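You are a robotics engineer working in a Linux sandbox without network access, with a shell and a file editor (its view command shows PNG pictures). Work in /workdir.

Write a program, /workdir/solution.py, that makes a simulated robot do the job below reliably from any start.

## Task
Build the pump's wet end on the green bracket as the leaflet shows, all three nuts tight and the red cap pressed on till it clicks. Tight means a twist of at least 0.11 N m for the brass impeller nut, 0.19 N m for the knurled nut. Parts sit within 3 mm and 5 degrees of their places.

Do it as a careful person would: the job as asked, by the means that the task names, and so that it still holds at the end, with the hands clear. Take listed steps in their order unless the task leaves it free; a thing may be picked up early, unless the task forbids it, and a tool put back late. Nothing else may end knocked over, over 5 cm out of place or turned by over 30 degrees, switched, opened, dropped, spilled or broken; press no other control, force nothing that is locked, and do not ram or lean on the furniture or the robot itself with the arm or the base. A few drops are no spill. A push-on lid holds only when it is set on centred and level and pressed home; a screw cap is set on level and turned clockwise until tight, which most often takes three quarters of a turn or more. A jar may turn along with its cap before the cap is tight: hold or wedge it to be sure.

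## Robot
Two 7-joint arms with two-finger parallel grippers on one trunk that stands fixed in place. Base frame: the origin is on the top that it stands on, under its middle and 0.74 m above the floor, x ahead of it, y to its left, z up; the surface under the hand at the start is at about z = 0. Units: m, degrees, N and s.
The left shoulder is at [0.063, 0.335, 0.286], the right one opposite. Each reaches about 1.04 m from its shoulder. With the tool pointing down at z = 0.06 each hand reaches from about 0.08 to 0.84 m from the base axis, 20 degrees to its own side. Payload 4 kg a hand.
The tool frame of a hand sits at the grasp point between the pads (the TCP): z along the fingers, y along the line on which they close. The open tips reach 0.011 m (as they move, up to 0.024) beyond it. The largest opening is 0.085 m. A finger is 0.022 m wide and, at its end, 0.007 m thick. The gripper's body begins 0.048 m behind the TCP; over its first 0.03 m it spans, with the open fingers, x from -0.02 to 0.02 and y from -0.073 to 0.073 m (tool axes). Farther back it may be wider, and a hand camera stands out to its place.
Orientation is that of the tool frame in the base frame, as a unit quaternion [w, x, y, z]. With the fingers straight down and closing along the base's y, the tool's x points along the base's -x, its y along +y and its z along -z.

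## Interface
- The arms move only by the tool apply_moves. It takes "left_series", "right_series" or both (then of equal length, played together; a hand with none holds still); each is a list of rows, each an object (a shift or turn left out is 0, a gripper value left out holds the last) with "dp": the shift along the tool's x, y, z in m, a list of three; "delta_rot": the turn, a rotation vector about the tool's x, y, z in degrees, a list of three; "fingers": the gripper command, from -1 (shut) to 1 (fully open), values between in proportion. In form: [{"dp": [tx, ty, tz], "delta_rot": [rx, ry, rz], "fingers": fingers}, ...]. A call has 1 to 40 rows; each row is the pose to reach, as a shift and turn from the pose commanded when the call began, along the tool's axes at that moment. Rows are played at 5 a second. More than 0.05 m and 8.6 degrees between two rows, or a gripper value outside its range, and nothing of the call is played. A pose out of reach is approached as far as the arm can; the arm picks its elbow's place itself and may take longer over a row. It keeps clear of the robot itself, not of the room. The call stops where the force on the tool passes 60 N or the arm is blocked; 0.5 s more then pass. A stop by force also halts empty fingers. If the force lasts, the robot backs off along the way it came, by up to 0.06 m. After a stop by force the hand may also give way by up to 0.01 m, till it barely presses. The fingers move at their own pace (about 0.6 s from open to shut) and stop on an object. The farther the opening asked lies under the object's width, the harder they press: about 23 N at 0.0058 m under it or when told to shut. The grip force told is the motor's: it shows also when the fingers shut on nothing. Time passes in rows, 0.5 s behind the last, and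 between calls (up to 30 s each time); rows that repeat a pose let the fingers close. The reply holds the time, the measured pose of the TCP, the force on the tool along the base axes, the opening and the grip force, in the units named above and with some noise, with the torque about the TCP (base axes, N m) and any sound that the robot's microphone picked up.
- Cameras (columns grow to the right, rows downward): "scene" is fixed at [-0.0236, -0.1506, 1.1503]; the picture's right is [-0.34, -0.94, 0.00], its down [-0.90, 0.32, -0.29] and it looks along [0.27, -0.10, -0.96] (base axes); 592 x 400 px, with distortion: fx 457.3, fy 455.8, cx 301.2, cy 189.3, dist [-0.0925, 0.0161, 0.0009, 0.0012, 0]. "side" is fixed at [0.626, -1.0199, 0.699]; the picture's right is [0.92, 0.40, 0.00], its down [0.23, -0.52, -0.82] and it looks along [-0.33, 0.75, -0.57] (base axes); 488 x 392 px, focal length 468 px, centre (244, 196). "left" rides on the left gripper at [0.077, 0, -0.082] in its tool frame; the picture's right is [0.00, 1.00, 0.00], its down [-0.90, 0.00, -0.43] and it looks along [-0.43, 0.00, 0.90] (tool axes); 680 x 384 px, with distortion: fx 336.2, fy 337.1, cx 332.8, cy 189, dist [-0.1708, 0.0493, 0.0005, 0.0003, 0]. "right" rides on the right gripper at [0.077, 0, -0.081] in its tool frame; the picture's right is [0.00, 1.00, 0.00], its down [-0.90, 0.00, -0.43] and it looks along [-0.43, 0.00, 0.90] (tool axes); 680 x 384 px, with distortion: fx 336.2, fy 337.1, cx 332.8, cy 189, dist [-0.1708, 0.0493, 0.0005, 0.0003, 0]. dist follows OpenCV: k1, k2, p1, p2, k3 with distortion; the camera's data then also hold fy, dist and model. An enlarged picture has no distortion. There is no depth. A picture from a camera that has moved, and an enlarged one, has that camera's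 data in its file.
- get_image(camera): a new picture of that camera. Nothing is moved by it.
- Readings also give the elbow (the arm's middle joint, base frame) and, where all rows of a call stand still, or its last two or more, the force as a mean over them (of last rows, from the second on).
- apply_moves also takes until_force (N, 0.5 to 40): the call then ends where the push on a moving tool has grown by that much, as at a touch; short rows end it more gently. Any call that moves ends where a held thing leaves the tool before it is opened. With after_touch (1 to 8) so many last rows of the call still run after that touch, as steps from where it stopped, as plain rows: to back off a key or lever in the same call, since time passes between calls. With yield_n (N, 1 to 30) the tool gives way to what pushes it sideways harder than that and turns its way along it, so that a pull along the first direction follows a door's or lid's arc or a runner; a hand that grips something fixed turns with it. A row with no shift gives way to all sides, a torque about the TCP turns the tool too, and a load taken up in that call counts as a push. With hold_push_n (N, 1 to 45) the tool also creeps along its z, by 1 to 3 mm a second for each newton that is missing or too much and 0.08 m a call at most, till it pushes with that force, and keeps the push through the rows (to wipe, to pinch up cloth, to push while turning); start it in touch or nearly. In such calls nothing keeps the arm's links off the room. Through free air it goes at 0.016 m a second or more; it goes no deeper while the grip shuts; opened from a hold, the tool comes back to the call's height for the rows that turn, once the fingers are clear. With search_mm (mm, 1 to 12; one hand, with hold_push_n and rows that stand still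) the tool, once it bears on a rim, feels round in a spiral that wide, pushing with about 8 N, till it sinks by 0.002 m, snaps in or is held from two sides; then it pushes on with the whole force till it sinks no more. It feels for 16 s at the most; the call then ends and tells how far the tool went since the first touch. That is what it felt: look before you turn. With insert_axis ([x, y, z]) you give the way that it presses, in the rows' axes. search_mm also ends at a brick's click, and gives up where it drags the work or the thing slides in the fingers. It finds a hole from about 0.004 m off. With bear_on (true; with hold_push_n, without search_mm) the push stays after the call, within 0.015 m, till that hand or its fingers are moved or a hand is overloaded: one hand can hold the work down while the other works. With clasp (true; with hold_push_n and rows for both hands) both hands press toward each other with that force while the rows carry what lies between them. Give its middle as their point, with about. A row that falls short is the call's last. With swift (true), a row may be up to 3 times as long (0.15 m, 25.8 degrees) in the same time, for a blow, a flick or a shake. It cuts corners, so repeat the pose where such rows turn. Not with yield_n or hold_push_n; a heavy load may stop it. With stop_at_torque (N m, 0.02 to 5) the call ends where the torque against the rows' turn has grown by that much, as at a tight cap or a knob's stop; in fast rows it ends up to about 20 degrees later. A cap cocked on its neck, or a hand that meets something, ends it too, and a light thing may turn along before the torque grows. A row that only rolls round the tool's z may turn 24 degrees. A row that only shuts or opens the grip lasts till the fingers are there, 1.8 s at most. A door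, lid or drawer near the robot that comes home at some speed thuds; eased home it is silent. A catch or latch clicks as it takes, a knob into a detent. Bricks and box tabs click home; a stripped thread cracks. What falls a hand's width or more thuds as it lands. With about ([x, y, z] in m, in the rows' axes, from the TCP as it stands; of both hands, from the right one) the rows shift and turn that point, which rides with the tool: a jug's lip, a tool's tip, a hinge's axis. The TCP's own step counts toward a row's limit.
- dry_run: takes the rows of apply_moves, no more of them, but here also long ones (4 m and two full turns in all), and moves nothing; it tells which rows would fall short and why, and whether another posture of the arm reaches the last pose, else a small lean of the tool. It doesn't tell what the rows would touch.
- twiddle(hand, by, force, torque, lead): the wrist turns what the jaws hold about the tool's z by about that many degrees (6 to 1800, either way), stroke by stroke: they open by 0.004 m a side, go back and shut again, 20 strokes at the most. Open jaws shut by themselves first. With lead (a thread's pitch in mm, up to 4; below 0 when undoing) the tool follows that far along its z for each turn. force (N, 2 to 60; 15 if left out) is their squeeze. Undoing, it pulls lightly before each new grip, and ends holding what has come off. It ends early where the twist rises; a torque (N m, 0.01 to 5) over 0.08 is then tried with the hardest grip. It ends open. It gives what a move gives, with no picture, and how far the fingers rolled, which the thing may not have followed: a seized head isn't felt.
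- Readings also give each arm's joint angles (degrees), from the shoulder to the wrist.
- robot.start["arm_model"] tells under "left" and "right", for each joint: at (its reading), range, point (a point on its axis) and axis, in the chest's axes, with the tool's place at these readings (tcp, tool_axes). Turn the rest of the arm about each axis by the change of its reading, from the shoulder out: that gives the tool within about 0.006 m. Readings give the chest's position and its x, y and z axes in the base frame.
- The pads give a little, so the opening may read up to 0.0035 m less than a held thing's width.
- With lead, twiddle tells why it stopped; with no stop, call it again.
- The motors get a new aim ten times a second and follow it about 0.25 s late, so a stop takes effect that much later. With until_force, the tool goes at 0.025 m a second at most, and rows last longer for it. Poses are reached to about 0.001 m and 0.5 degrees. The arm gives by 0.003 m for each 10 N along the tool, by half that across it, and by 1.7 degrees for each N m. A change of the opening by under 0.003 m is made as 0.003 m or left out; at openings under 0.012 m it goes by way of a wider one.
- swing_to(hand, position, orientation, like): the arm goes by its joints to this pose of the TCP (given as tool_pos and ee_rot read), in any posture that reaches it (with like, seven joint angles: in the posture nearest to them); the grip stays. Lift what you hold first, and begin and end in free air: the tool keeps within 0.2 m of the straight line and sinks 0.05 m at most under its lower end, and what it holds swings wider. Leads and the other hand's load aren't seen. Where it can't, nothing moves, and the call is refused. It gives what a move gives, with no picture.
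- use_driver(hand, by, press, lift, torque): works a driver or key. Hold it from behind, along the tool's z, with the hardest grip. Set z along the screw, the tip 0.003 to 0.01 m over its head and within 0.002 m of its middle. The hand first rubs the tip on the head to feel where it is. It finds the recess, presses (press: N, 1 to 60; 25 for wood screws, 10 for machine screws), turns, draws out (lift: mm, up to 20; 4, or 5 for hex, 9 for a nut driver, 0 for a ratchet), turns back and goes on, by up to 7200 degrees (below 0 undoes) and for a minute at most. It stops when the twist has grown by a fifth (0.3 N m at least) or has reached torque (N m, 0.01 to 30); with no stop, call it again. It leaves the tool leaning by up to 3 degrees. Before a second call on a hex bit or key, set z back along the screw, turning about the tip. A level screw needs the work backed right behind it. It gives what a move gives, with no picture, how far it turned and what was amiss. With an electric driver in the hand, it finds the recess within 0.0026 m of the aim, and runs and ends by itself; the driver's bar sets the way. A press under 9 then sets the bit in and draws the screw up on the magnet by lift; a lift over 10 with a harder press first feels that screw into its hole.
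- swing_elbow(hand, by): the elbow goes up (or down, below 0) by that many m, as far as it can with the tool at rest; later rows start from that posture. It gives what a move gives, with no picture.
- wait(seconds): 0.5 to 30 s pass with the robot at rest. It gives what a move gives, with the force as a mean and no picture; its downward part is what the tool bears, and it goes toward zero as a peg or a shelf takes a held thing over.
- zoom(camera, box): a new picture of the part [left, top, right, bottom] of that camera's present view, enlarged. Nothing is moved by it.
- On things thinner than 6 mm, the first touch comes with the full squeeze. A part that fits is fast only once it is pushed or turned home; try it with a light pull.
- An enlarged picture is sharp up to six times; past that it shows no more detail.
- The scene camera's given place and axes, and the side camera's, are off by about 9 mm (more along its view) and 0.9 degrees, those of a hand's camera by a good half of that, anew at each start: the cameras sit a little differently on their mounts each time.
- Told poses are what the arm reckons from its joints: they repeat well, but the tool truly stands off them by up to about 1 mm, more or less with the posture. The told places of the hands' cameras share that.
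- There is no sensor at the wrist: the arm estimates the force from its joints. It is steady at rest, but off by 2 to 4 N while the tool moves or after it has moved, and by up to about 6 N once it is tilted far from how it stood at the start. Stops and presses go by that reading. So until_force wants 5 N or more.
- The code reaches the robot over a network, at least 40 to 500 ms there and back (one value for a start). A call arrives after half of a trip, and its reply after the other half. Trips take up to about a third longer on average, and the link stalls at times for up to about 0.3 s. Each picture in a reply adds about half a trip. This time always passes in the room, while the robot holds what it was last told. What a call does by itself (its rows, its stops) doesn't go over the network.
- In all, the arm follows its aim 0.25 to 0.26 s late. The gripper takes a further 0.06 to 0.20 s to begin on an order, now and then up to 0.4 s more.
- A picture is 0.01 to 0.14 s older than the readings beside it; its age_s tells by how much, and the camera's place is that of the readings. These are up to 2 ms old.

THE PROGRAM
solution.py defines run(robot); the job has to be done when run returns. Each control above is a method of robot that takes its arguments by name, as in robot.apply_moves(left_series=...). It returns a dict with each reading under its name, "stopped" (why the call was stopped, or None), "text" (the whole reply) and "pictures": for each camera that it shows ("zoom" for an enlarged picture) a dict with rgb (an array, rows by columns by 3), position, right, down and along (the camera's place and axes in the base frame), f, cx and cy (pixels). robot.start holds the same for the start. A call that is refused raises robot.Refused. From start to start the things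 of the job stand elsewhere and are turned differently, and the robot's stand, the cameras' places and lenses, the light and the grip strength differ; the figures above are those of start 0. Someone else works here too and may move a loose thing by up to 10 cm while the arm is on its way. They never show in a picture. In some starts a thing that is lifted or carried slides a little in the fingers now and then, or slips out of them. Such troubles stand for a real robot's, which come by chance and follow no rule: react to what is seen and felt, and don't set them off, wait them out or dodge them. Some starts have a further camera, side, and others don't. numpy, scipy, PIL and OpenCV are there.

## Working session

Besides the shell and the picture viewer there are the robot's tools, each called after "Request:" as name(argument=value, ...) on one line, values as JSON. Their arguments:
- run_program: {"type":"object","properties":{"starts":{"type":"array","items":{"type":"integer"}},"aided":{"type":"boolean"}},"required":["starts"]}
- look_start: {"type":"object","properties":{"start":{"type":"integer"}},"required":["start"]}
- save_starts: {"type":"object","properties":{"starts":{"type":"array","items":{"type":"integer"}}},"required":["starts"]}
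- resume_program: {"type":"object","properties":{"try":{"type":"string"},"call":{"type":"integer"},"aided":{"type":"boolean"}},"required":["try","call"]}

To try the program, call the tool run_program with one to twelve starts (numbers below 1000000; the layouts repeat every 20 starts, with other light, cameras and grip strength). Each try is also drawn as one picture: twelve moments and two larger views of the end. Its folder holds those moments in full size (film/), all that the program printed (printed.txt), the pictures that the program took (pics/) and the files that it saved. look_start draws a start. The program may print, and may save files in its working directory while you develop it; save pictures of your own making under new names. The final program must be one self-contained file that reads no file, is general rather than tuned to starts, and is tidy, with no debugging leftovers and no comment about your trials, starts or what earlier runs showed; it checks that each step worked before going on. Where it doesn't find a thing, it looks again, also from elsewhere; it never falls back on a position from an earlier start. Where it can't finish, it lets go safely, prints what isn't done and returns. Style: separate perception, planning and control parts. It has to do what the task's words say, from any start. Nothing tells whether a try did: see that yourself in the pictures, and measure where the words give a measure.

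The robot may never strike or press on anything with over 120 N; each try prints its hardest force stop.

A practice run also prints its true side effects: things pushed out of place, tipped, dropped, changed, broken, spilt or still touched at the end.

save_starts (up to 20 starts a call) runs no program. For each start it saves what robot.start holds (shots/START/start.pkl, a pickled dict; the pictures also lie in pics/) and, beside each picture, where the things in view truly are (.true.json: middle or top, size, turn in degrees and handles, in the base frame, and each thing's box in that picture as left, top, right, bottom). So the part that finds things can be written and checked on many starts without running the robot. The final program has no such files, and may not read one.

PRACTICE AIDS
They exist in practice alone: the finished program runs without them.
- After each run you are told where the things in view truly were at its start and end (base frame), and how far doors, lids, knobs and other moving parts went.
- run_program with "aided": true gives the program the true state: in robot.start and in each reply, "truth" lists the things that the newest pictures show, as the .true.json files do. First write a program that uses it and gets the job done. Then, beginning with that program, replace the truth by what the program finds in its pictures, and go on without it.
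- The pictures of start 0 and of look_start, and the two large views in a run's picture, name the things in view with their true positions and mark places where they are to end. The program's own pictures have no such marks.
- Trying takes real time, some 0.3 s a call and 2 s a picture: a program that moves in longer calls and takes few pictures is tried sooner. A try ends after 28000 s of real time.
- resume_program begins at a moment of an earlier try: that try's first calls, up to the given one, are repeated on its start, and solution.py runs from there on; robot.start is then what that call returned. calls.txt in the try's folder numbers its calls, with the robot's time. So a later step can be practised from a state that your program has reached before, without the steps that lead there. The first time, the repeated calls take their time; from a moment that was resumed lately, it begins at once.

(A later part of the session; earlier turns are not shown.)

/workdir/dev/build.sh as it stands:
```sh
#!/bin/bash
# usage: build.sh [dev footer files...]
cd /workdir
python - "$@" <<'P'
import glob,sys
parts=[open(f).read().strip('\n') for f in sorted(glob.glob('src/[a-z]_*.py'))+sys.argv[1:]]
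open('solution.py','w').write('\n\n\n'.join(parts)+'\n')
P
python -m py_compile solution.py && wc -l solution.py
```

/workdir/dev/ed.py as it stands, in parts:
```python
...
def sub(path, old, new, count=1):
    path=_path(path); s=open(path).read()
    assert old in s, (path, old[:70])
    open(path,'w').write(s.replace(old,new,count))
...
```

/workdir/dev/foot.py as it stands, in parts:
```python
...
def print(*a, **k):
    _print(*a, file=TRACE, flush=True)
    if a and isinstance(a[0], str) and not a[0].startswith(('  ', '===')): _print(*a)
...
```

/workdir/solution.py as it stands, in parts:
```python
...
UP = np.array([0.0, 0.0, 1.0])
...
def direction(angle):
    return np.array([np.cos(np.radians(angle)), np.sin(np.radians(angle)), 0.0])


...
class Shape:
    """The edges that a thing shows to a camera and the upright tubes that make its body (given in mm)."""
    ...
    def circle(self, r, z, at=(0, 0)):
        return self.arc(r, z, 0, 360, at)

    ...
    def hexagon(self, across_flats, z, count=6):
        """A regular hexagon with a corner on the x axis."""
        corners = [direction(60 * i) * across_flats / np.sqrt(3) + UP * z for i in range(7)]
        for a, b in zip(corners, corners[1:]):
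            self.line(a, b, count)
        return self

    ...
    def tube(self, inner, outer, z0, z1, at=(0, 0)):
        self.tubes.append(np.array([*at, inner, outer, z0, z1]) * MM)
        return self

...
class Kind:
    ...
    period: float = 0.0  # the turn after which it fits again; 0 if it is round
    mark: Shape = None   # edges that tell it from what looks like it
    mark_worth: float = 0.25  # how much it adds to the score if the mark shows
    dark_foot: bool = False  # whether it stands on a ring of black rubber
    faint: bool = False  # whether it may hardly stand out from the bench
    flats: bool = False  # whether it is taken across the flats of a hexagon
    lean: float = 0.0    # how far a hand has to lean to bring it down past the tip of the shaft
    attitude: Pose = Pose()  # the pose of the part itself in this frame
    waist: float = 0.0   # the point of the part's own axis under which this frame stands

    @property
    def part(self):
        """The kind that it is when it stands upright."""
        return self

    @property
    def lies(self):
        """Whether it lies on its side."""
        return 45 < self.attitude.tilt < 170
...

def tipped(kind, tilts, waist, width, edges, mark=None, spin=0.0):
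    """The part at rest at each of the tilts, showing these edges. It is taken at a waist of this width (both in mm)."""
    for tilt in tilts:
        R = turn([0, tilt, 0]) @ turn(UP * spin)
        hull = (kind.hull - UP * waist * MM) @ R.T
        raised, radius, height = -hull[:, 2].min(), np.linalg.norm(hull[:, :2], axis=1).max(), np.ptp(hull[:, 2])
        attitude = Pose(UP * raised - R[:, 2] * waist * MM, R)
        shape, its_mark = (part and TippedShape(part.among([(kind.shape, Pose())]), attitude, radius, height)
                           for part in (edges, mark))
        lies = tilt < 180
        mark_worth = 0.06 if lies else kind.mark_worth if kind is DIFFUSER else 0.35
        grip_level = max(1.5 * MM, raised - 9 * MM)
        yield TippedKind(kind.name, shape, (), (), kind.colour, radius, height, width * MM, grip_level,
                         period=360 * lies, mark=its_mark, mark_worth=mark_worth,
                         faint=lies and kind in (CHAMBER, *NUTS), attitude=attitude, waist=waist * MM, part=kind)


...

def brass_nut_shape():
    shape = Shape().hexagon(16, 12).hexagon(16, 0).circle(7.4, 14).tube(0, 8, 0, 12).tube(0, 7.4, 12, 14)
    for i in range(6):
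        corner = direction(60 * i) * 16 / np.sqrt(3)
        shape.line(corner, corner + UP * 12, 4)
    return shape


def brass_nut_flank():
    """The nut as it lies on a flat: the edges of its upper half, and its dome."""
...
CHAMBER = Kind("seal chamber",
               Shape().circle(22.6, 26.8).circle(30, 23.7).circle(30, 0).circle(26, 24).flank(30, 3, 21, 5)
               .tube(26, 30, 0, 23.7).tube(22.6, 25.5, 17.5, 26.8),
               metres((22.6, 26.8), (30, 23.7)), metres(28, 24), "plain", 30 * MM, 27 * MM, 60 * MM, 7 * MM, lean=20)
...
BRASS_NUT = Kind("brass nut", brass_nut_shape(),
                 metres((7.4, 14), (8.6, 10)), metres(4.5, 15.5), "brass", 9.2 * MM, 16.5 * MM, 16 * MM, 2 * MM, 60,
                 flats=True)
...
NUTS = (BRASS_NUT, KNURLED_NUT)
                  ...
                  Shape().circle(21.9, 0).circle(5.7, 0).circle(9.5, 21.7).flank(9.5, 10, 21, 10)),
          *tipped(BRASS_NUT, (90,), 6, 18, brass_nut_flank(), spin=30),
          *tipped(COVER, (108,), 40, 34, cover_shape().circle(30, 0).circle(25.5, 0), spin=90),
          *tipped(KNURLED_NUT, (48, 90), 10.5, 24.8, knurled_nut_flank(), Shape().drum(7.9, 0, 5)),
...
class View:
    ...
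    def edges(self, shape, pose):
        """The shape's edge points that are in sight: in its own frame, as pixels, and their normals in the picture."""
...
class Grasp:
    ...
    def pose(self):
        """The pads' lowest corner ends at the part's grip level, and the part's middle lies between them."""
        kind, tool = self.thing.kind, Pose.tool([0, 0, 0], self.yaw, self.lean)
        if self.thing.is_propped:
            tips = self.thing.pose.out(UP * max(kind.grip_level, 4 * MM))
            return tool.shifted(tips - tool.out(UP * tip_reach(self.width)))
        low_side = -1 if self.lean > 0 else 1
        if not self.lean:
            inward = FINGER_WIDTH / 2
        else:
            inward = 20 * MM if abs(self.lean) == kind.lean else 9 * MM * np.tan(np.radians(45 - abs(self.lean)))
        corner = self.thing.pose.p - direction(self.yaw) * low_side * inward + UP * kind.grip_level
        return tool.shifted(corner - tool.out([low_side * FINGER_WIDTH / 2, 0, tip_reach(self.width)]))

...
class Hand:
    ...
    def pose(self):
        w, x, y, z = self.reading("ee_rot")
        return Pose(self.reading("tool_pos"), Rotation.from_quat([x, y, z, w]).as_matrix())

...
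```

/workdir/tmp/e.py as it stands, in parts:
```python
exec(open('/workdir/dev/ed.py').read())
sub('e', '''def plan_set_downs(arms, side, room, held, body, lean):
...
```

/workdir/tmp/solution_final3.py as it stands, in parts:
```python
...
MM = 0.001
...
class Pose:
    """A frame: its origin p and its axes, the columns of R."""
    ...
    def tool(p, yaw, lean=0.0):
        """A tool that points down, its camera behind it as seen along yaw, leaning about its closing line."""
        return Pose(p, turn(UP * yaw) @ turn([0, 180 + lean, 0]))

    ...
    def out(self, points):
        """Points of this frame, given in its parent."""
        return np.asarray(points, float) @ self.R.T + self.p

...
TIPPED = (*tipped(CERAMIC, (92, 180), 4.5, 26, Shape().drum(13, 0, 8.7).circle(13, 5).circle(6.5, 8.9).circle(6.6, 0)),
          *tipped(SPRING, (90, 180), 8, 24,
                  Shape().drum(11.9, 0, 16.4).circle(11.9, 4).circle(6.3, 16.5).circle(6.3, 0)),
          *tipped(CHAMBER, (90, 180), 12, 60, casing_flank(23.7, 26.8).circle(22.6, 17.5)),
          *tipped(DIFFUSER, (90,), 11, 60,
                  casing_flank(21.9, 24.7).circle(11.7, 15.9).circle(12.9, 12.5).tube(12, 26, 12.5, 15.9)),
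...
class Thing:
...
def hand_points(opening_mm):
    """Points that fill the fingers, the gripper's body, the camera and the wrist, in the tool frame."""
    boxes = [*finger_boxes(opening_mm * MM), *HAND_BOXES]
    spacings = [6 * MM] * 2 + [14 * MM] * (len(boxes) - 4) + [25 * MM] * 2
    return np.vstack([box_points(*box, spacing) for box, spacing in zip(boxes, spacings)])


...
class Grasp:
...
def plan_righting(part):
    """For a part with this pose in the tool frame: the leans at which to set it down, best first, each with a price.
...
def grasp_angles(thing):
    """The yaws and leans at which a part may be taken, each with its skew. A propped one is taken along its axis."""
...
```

View /workdir/tmp/a.png

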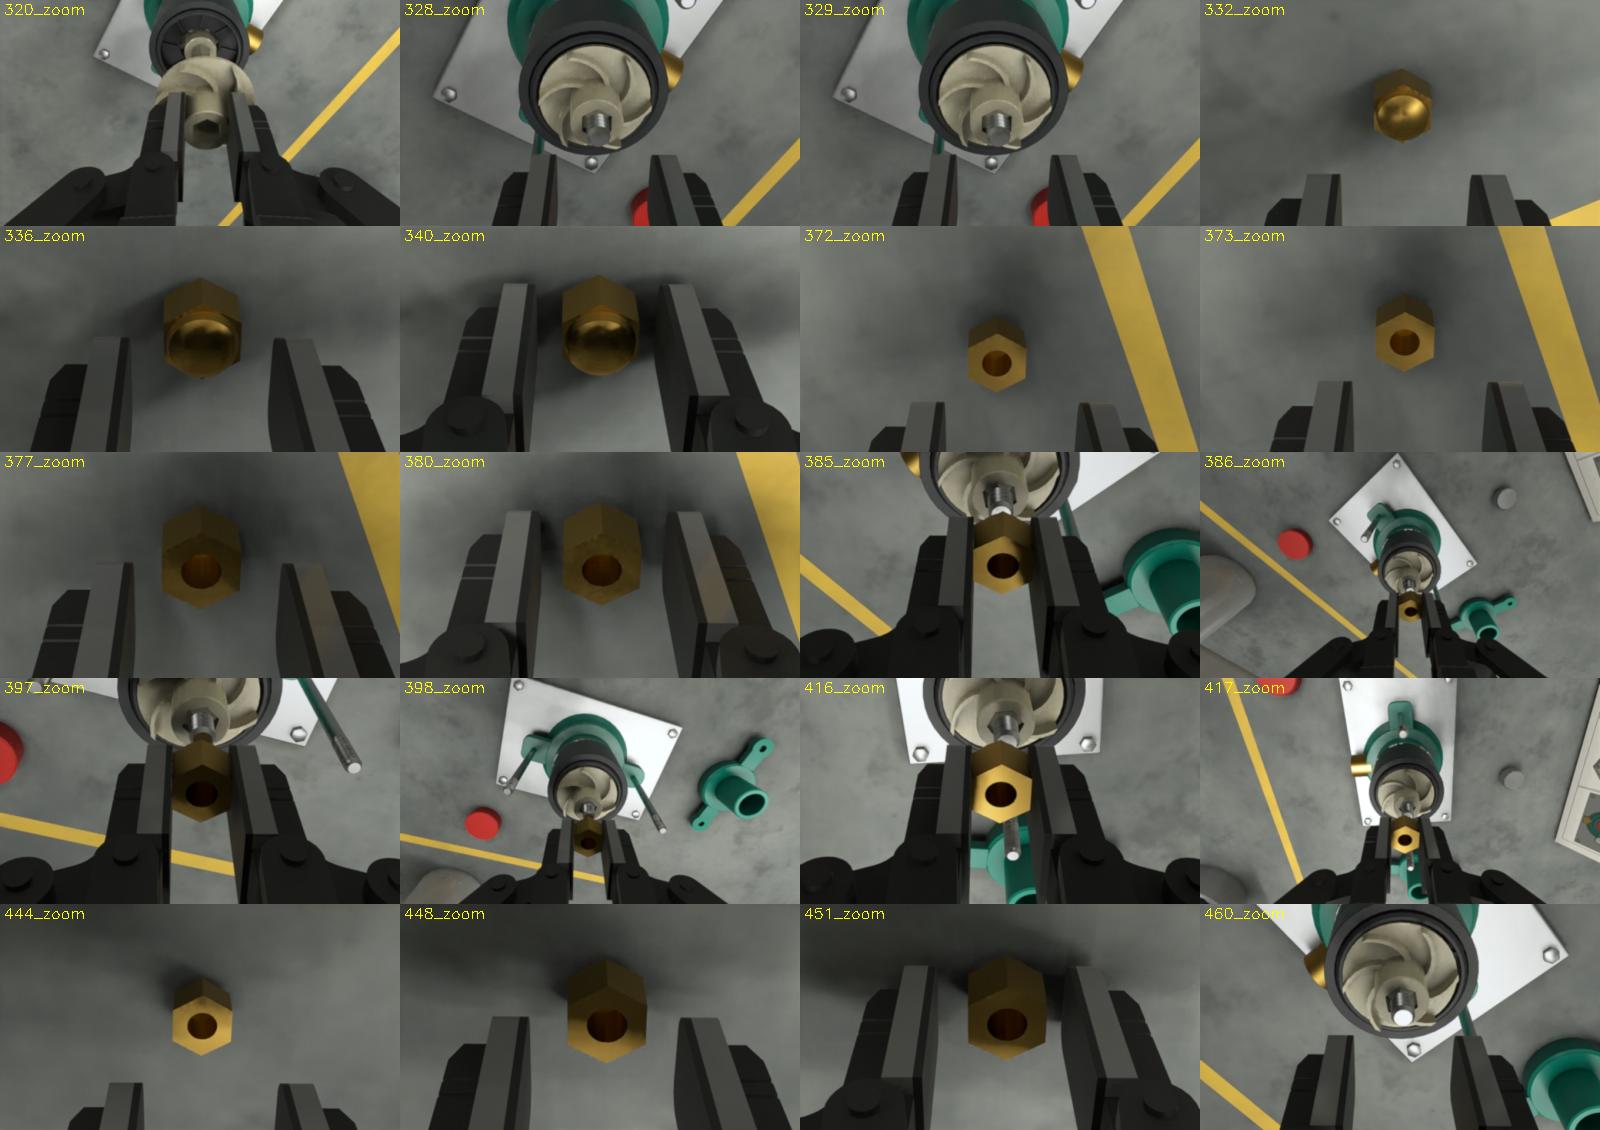

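View /workdir/tmp/b.png

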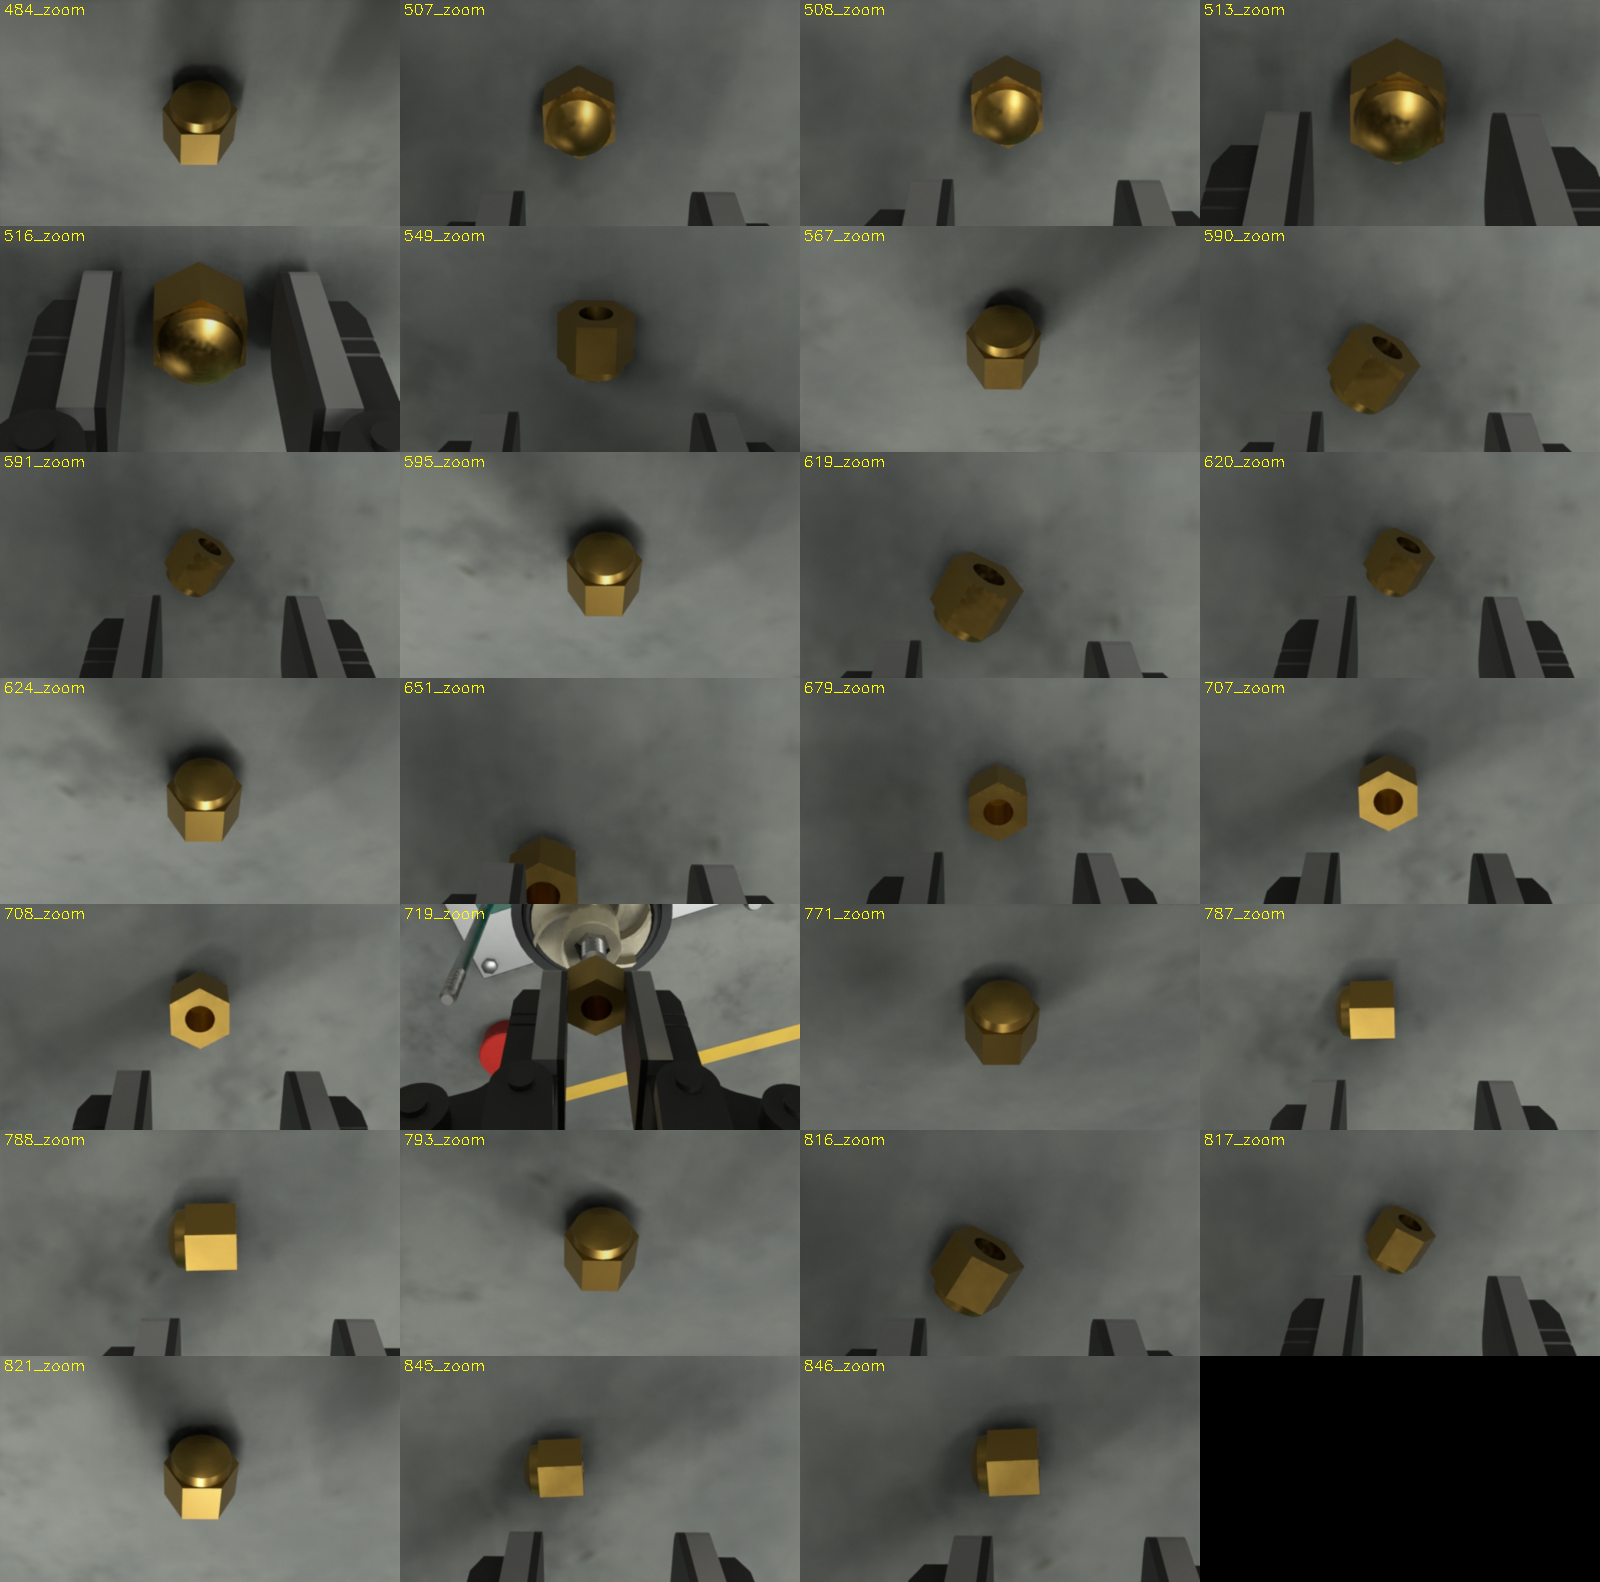

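```bash
cd /workdir && cat tmp/drop.py; echo ------; cat tmp/drop2.py; echo ------; cat dev/ed.py; grep -a "=== step" runs/070_start424/trace.txt; cat > tmp/dropheight.py <<'E'
import importlib.util,sys,numpy as np
spec=importlib.util.spec_from_file_location('S',sys.argv[1]); S=importlib.util.module_from_spec(spec); sys.modules['S']=S; spec.loader.exec_module(S)
from S import *
for kind in TIPPED:
    thing=Thing(kind,Pose())
    gs=sorted([Grasp(thing,'',y,l,suits=False,skew=s) for y,l,s in grasp_angles(thing)],key=lambda g:g.toil)
    seen=set()
    for g in gs[:40]:
        if (g.lean) in seen or g.toil>gs[0].toil+60: continue
        seen.add(g.lean)
        part=g.part_in_hand; price,lean=plan_righting(part)[0]
        T=Pose.tool([0,0,0],0,lean)
        hand=T.out(hand_points(round(g.width/MM)))[:,2].min(); low=(T@part).out(kind.part.hull)[:,2].min()
        print(f'{kind.name:18s}{kind.attitude.tilt:4.0f} pick {g.lean:4} yaw {g.yaw:4.0f} toil {g.toil:4.0f} set {lean:5.1f} tilt {(T@part).tilt:5.1f} drop {max(0,low-hand)*1e3:4.1f}')
E
python tmp/dropheight.py tmp/solution_final3.py
```

```text
# dev only: practise the recovery by letting go of chosen parts on the way
DROPS = dict(globals().get('DROPS') or {})
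_line_up = Fitter.line_up
_rng = np.random.default_rng(int(time.time()))
def line_up(self, hand, step):
    i = STEPS.index(step)
    if i in DROPS:
        share = DROPS.pop(i); seat = hand.bracket @ step.seat
        goal = tool_over(hand.held, seat.at_height(step.entry + 0.015), plan_fitting_yaw(hand.arm, hand.held, seat, hand.bracket))
        route = plan_route(hand.arm, self.room, hand.aim, goal, hand.body, True)
        n = min(len(route) - 1, int(len(route) * share))
        while n > 0 and length(rotvec_of(hand.aim.R.T @ route[n].R)) > 160 or n > 36: n -= 1
        poses = route[:n + 3]
        rows = hand.rows(poses)
        for row in rows[hand.side + '_series'][n:]: row['fingers'] = float(min(1, 2 * (hand.grip + .004) / WIDEST - 1))
        hand.link.call('apply_moves', **rows); hand.aim = hand.pose; hand.held = None; hand.opening = hand.width
        _print('DROPPED', step.kind.name, (hand.pose.p * 1e3).round(), 'from bracket', round(length((hand.pose.p - hand.bracket.p)[:2]) * 1e3))
        raise Trouble('it left the fingers')
    return _line_up(self, hand, step)
Fitter.line_up = line_up
------
# dev only: practise the recovery by letting go of chosen parts over the plate
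DROPS = set(globals().get('DROPS') or ())
_line_up = Fitter.line_up
_rng = np.random.default_rng(int(time.time()))
def line_up(self, hand, step):
    i = STEPS.index(step)
    if i in DROPS:
        DROPS.remove(i)
        for _ in range(300):
            p = np.array([_rng.uniform(.045, .095) * _rng.choice([-1, 1]), _rng.uniform(-.06, .06), _rng.uniform(.03, .11)])
            goal = tool_over(hand.held, hand.bracket @ Pose(p), _rng.uniform(0, 360))
            if hand.arm.slack(goal) > 5 and self.room.clearance(goal.out(hand.body)) > 0.012 and self.crew.try_to_go(hand, goal): break
        hand.let_go()
        _print('DROPPED', step.kind.name, (p * 1e3).round())
        raise Trouble('it left the fingers')
    return _line_up(self, hand, step)
Fitter.line_up = line_up
------
import glob
def _path(k): return k if '/' in k else glob.glob(f'/workdir/src/{k}_*.py')[0]
def sub(path, old, new, count=1):
    path=_path(path); s=open(path).read()
    assert old in s, (path, old[:70])
    open(path,'w').write(s.replace(old,new,count))
def cut(path, start, end, new):
    path=_path(path); s=open(path).read(); i=s.index(start); j=s.index(end,i) if end else len(s)
    open(path,'w').write(s[:i]+new+s[j:])
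=== step 0 ceramic seal ring call 45 real 37
=== step 1 spring seal call 69 real 57
=== step 2 seal chamber call 91 real 71
=== step 3 impeller call 115 real 88
=== step 4 diffuser ring call 137 real 107
=== step 5 impeller call 191 real 164
=== step 6 diffuser ring call 220 real 187
=== step 7 impeller call 247 real 208
=== step 8 brass nut call 288 real 233
=== step 9 inlet cover call 331 real 360
=== step 10 knurled nut call 358 real 381
=== step 11 knurled nut call 400 real 456
=== step 12 red cap call 473 real 631
ceramic seal ring   92 pick  -35 yaw  180 toil  122 set  46.0 tilt  11.0 drop  8.8
ceramic seal ring   92 pick   46 yaw    0 toil  127 set -35.0 tilt  11.0 drop  7.3
ceramic seal ring   92 pick  -28 yaw  180 toil  146 set  46.0 tilt  18.0 drop  7.4
ceramic seal ring   92 pick   35 yaw    0 toil  166 set -35.0 tilt  22.0 drop  5.2
ceramic seal ring   92 pick  -20 yaw  180 toil  174 set  46.0 tilt  26.0 drop  5.9
ceramic seal ring  180 pick  -35 yaw   60 toil  254 set  46.0 tilt  99.0 drop  1.2
ceramic seal ring  180 pick   46 yaw    0 toil  259 set -35.0 tilt  99.0 drop  0.0
spring seal         90 pick  -35 yaw  180 toil  114 set  46.0 tilt   9.0 drop  5.9
spring seal         90 pick   46 yaw    0 toil  119 set -35.0 tilt   9.0 drop  4.4
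spring seal         90 pick  -28 yaw  180 toil  138 set  46.0 tilt  16.0 drop  4.7
spring seal         90 pick   35 yaw    0 toil  158 set -35.0 tilt  20.0 drop  2.6
spring seal         90 pick  -20 yaw  180 toil  166 set  46.0 tilt  24.0 drop  3.5
spring seal        180 pick  -35 yaw   60 toil  254 set  46.0 tilt  99.0 drop  2.3
spring seal        180 pick   46 yaw    0 toil  259 set -35.0 tilt  99.0 drop  0.8
seal chamber        90 pick  -35 yaw  180 toil  114 set  46.0 tilt   9.0 drop  0.0
seal chamber        90 pick   46 yaw    0 toil  119 set -35.0 tilt   9.0 drop  0.0
seal chamber        90 pick  -28 yaw  180 toil  138 set  46.0 tilt  16.0 drop  0.0
seal chamber        90 pick   35 yaw    0 toil  158 set -35.0 tilt  20.0 drop  0.0
seal chamber        90 pick  -20 yaw  180 toil  166 set  46.0 tilt  24.0 drop  0.0
seal chamber       180 pick  -35 yaw   60 toil  254 set  46.0 tilt  99.0 drop  0.0
seal chamber       180 pick   46 yaw    0 toil  259 set -35.0 tilt  99.0 drop  0.0
diffuser ring       90 pick  -35 yaw  180 toil  114 set  46.0 tilt   9.0 drop  0.1
diffuser ring       90 pick   46 yaw    0 toil  119 set -35.0 tilt   9.0 drop  0.0
diffuser ring       90 pick  -28 yaw  180 toil  138 set  46.0 tilt  16.0 drop  0.0
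diffuser ring       90 pick   35 yaw    0 toil  158 set -35.0 tilt  20.0 drop  0.0
diffuser ring       90 pick  -20 yaw  180 toil  166 set  46.0 tilt  24.0 drop  0.0
diffuser ring      180 pick  -35 yaw   60 toil  254 set  46.0 tilt  99.0 drop  0.0
diffuser ring      180 pick   46 yaw    0 toil  259 set -35.0 tilt  99.0 drop  0.0
impeller            90 pick  -35 yaw  180 toil  114 set  46.0 tilt   9.0 drop 10.3
impeller            90 pick   46 yaw    0 toil  119 set -35.0 tilt   9.0 drop  8.8
impeller            90 pick  -28 yaw  180 toil  138 set  46.0 tilt  16.0 drop  7.7
impeller            90 pick   35 yaw    0 toil  158 set -35.0 tilt  20.0 drop  4.8
impeller            90 pick  -20 yaw  180 toil  166 set  46.0 tilt  24.0 drop  4.9
impeller           133 pick    0 yaw  180 toil  200 set  43.0 tilt  90.0 drop  0.0
impeller           133 pick  -12 yaw  180 toil  206 set  31.0 tilt  90.0 drop  0.0
impeller           133 pick  -20 yaw  180 toil  210 set  23.0 tilt  90.0 drop  0.0
impeller           133 pick   20 yaw    0 toil  210 set -23.0 tilt  90.0 drop  0.0
impeller           133 pick  -28 yaw  180 toil  214 set  15.0 tilt  90.0 drop  0.0
impeller           133 pick  -35 yaw  180 toil  218 set   8.0 tilt  90.0 drop  0.0
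impeller           133 pick   35 yaw    0 toil  218 set  -8.0 tilt  90.0 drop  0.0
impeller           133 pick   46 yaw    0 toil  223 set   3.0 tilt  90.0 drop  0.0
impeller           180 pick  -35 yaw   60 toil  254 set  46.0 tilt  99.0 drop  0.0
impeller           180 pick   46 yaw    0 toil  259 set -35.0 tilt  99.0 drop  0.0
brass nut           90 pick  -35 yaw  180 toil  114 set  46.0 tilt   9.0 drop  8.1
brass nut           90 pick   46 yaw    0 toil  119 set -35.0 tilt   9.0 drop  6.6
brass nut           90 pick  -28 yaw  180 toil  138 set  46.0 tilt  16.0 drop  7.0
brass nut           90 pick   35 yaw    0 toil  158 set -35.0 tilt  20.0 drop  5.0
brass nut           90 pick  -20 yaw  180 toil  166 set  46.0 tilt  24.0 drop  5.9
inlet cover        108 pick  -35 yaw  180 toil  186 set  46.0 tilt  27.0 drop  0.0
inlet cover        108 pick   46 yaw    0 toil  191 set -35.0 tilt  27.0 drop  0.0
inlet cover        108 pick    0 yaw    0 toil  200 set -18.0 tilt  90.0 drop  0.0
inlet cover        108 pick  -12 yaw    0 toil  206 set -30.0 tilt  90.0 drop  0.0
inlet cover        108 pick  -20 yaw  180 toil  210 set  -2.0 tilt  90.0 drop  0.0
inlet cover        108 pick  -28 yaw  180 toil  210 set  46.0 tilt  34.0 drop  0.0
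inlet cover        108 pick   20 yaw    0 toil  210 set   2.0 tilt  90.0 drop  0.0
inlet cover        108 pick   35 yaw    0 toil  218 set  17.0 tilt  90.0 drop  0.0
knurled nut         48 pick  -12 yaw  180 toil   66 set  36.0 tilt   0.0 drop  4.1
knurled nut         48 pick    0 yaw  180 toil   68 set  46.0 tilt   2.0 drop  3.4
knurled nut         48 pick  -20 yaw  180 toil   70 set  28.0 tilt   0.0 drop  2.7
knurled nut         48 pick   20 yaw    0 toil   70 set -28.0 tilt   0.0 drop  2.7
knurled nut         48 pick  -28 yaw  180 toil   74 set  20.0 tilt   0.0 drop  1.0
knurled nut         48 pick  -35 yaw  180 toil   78 set  13.0 tilt   0.0 drop  0.0
knurled nut         48 pick   35 yaw    0 toil   78 set -13.0 tilt   0.0 drop  0.0
knurled nut         48 pick   46 yaw    0 toil   83 set  -2.0 tilt   0.0 drop  0.0
knurled nut         90 pick  -35 yaw  180 toil  114 set  46.0 tilt   9.0 drop  4.1
knurled nut         90 pick   46 yaw    0 toil  119 set -35.0 tilt   9.0 drop  2.6
knurled nut         90 pick  -28 yaw  180 toil  138 set  46.0 tilt  16.0 drop  3.4
knurled nut         90 pick   35 yaw    0 toil  158 set -35.0 tilt  20.0 drop  1.7
knurled nut         90 pick  -20 yaw  180 toil  166 set  46.0 tilt  24.0 drop  2.9
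knurled nut        180 pick  -35 yaw   60 toil  254 set  46.0 tilt  99.0 drop  2.0
knurled nut        180 pick   46 yaw    0 toil  259 set -35.0 tilt  99.0 drop  0.5
red cap             90 pick  -35 yaw  180 toil  114 set  46.0 tilt   9.0 drop  5.1
red cap             90 pick   46 yaw    0 toil  119 set -35.0 tilt   9.0 drop  3.7
red cap             90 pick  -28 yaw  180 toil  138 set  46.0 tilt  16.0 drop  2.9
red cap             90 pick   35 yaw    0 toil  158 set -35.0 tilt  20.0 drop  0.3
red cap             90 pick  -20 yaw  180 toil  166 set  46.0 tilt  24.0 drop  0.6
red cap            180 pick  -35 yaw   60 toil  254 set  46.0 tilt  99.0 drop  0.0
red cap            180 pick   46 yaw    0 toil  259 set -35.0 tilt  99.0 drop  0.0
```

```bash
cd /workdir && rm -rf tmp/src_v14 && cp -r src tmp/src_v14 && python - <<'E'
exec(open('/workdir/dev/ed.py').read())
sub('b','''    waist: float = 0.0   # the point of the part's own axis under which this frame stands
''','''    waist: float = 0.0   # the point of the part's own axis under which this frame stands
    neck: float = 0.0    # how far along x it is taken, so that its foot stands out of the fingers to be set down
''')
sub('b','def tipped(kind, tilts, waist, width, edges, mark=None, spin=0.0):','def tipped(kind, tilts, waist, width, edges, mark=None, spin=0.0, neck=0.0):')
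sub('b','''"""The part at rest at each of the tilts, showing these edges. It is taken at a waist of this width (both in mm)."""''',
 '''"""The part at rest at each of the tilts, showing these edges, with a waist of this width (lengths in mm)."""''')
sub('b','''        lies = tilt < 180
''','''        lies, flats = tilt < 180, tilt == 180 and kind is BRASS_NUT
''')
sub('b','''                         period=360 * lies, mark=its_mark, mark_worth=mark_worth,
                         faint=lies and kind in (CHAMBER, *NUTS), attitude=attitude, waist=waist * MM, part=kind)''',
'''                         period=360 * lies + 60 * flats, mark=its_mark, mark_worth=mark_worth,
                         faint=lies and kind in (CHAMBER, *NUTS), flats=flats, attitude=attitude, waist=waist * MM,
                         neck=neck * MM, part=kind)''')
sub('b','''def brass_nut_shape():
    shape = Shape().hexagon(16, 12).hexagon(16, 0).circle(7.4, 14).tube(0, 8, 0, 12).tube(0, 7.4, 12, 14)
''','''def brass_nut_shape():
    shape = Shape().hexagon(16, 12).hexagon(16, 0).circle(7.4, 14)
    shape.tube(0, 8, 0, 12).tube(0, 7.4, 12, 14).tube(0, 3.5, 14, 16.5)
''')
sub('b','''          *tipped(BRASS_NUT, (90,), 6, 18, brass_nut_flank(), spin=30),
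''','''          *tipped(BRASS_NUT, (90,), 6, 18, brass_nut_flank(), spin=30, neck=6),
          *tipped(BRASS_NUT, (180,), 6, 16, brass_nut_shape().circle(4, 0), Shape().circle(4, 0)),
''')
sub('e','''        corner = self.thing.pose.p - direction(self.yaw) * low_side * inward + UP * kind.grip_level
''','''        middle = self.thing.pose.out([0 if self.is_rough else kind.neck, 0, 0])
        corner = middle - direction(self.yaw) * low_side * inward + UP * kind.grip_level
''')
E
dev/build.sh && python tmp/dropheight.py solution.py | grep brass; cat runs/069_start424/pics/372_zoom.json; ls tmp/*.py | tr '\n' ' '
```

```text
2594 solution.py
brass nut           90 pick  -35 yaw  180 toil  114 set  46.0 tilt   9.0 drop  2.2
brass nut           90 pick   46 yaw    0 toil  119 set -35.0 tilt   9.0 drop  0.7
brass nut           90 pick  -28 yaw  180 toil  138 set  46.0 tilt  16.0 drop  1.2
brass nut           90 pick   35 yaw    0 toil  158 set -35.0 tilt  20.0 drop  0.0
brass nut           90 pick  -20 yaw  180 toil  166 set  46.0 tilt  24.0 drop  0.4
brass nut          180 pick  -35 yaw   60 toil  254 set  46.0 tilt  99.0 drop  6.8
brass nut          180 pick   46 yaw    0 toil  259 set -35.0 tilt  99.0 drop  5.3
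brass nut          180 pick  -28 yaw    0 toil  278 set  46.0 tilt 106.0 drop  6.3
{"position": [0.1513, -0.0411, 0.1633], "right": [-0.925, 0.3799, 0.0012], "down": [0.3435, 0.835, 0.4298], "along": [0.1623, 0.3981, -0.9029], "f": 1070.0, "cx": 327.6, "cy": 185.9, "age_s": 0.111}tmp/c1.py tmp/c2.py tmp/c3.py tmp/c4.py tmp/c5.py tmp/chk.py tmp/d.py tmp/drop.py tmp/drop2.py tmp/dropheight.py tmp/e.py tmp/e1.py tmp/e2.py tmp/e3.py tmp/e4.py tmp/e5.py tmp/e6.py tmp/e7.py tmp/e8.py tmp/e9.py tmp/exp.py tmp/exp2.py tmp/exp3.py tmp/fmt.py tmp/force.py tmp/k1.py tmp/k2.py tmp/k3.py tmp/k4.py tmp/k5.py tmp/lib.py tmp/mc.py tmp/n1.py tmp/n2.py tmp/o1.py tmp/o2.py tmp/o3.py tmp/o4.py tmp/o5.py tmp/o6.py tmp/p1.py tmp/p2.py tmp/p3.py tmp/p4.py tmp/p5.py tmp/p6.py tmp/p7.py tmp/p8.py tmp/p9.py tmp/probe.py tmp/q1.py tmp/q2.py tmp/q3.py tmp/q4.py tmp/q5.py tmp/q6.py tmp/q7.py tmp/res.py tmp/s1.py tmp/s2.py tmp/s3.py tmp/s4.py tmp/s5.py tmp/s6.py tmp/sd.py tmp/sheet.py tmp/solution_exp.py tmp/solution_final1.py tmp/solution_final2.py tmp/solution_final3.py tmp/stop4.py tmp/stop9.py tmp/t.py tmp/t2.py tmp/t3.py tmp/t4.py tmp/t5.py tmp/t6.py tmp/t7.py tmp/truth3.py tmp/truthall.py tmp/v.py tmp/v1.py tmp/v2.py tmp/v3.py tmp/x1.py 
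```

```bash
cd /workdir && cat tmp/lib.py | head -60; ls runs/*/log.pkl | wc -l; du -sh runs | cut -f1; ls runs/*/log.pkl | tail -40 | tr '\n' ' '
```

```text
"""Builds the pump's wet end on the green bracket, in the order that the leaflet gives.

The file has five parts: geometry, the catalogue of parts, perception, planning and control.
Lengths are in metres and angles in degrees, unless a name or a comment says otherwise.
"""
from contextlib import suppress
from dataclasses import dataclass, replace
from functools import lru_cache, partial
from itertools import chain, combinations, islice, product, takewhile

import cv2
import numpy as np
from scipy.optimize import least_squares
from scipy.spatial.distance import cdist
from scipy.spatial.transform import Rotation

MM = 0.001
UP = np.array([0.0, 0.0, 1.0])
SIDES = ("left", "right")


# ======================================================================================
# Geometry
# ======================================================================================

def wrap(angle, period=360.0):
    """The equivalent angle that is nearest to zero."""
    return (angle + period / 2) % period - period / 2


def heading(vector):
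    return float(np.degrees(np.arctan2(vector[1], vector[0])))


def direction(angle):
    return np.array([np.cos(np.radians(angle)), np.sin(np.radians(angle)), 0.0])


def turn(rotvec):
    """The matrix of a rotation vector in degrees."""
    return cv2.Rodrigues(np.radians(np.asarray(rotvec, float)))[0]


def rotvec_of(matrix):
    return Rotation.from_matrix(matrix).as_rotvec(degrees=True)


def nearest_rotation(matrix):
    u, _, vt = np.linalg.svd(np.asarray(matrix, float))
    return u @ vt


def length(vector):
    return float(np.linalg.norm(vector))


class Pose:
    """A frame: its origin p and its axes, the columns of R."""

    def __init__(self, p=(0.0, 0.0, 0.0), R=np.eye(3)):
154
30G
runs/054_start208/log.pkl runs/054_start209/log.pkl runs/054_start210/log.pkl runs/054_start211/log.pkl runs/054_start213/log.pkl runs/054_start214/log.pkl runs/054_start215/log.pkl runs/054_start216/log.pkl runs/054_start217/log.pkl runs/054_start218/log.pkl runs/054_start219/log.pkl runs/055_start211/log.pkl runs/056_start211/log.pkl runs/057_start211/log.pkl runs/058_start212/log.pkl runs/059_start220/log.pkl runs/059_start221/log.pkl runs/059_start222/log.pkl runs/059_start223/log.pkl runs/059_start224/log.pkl runs/059_start226/log.pkl runs/059_start227/log.pkl runs/059_start228/log.pkl runs/059_start229/log.pkl runs/059_start230/log.pkl runs/059_start231/log.pkl runs/060_start225/log.pkl runs/061_start225/log.pkl runs/063_start314/log.pkl runs/065_start1008/log.pkl runs/065_start1009/log.pkl runs/065_start1013/log.pkl runs/065_start1014/log.pkl runs/065_start1015/log.pkl runs/065_start1016/log.pkl runs/065_start1019/log.pkl runs/065_start314/log.pkl runs/068_start411/log.pkl runs/068_start416/log.pkl runs/070_start424/log.pkl 
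```

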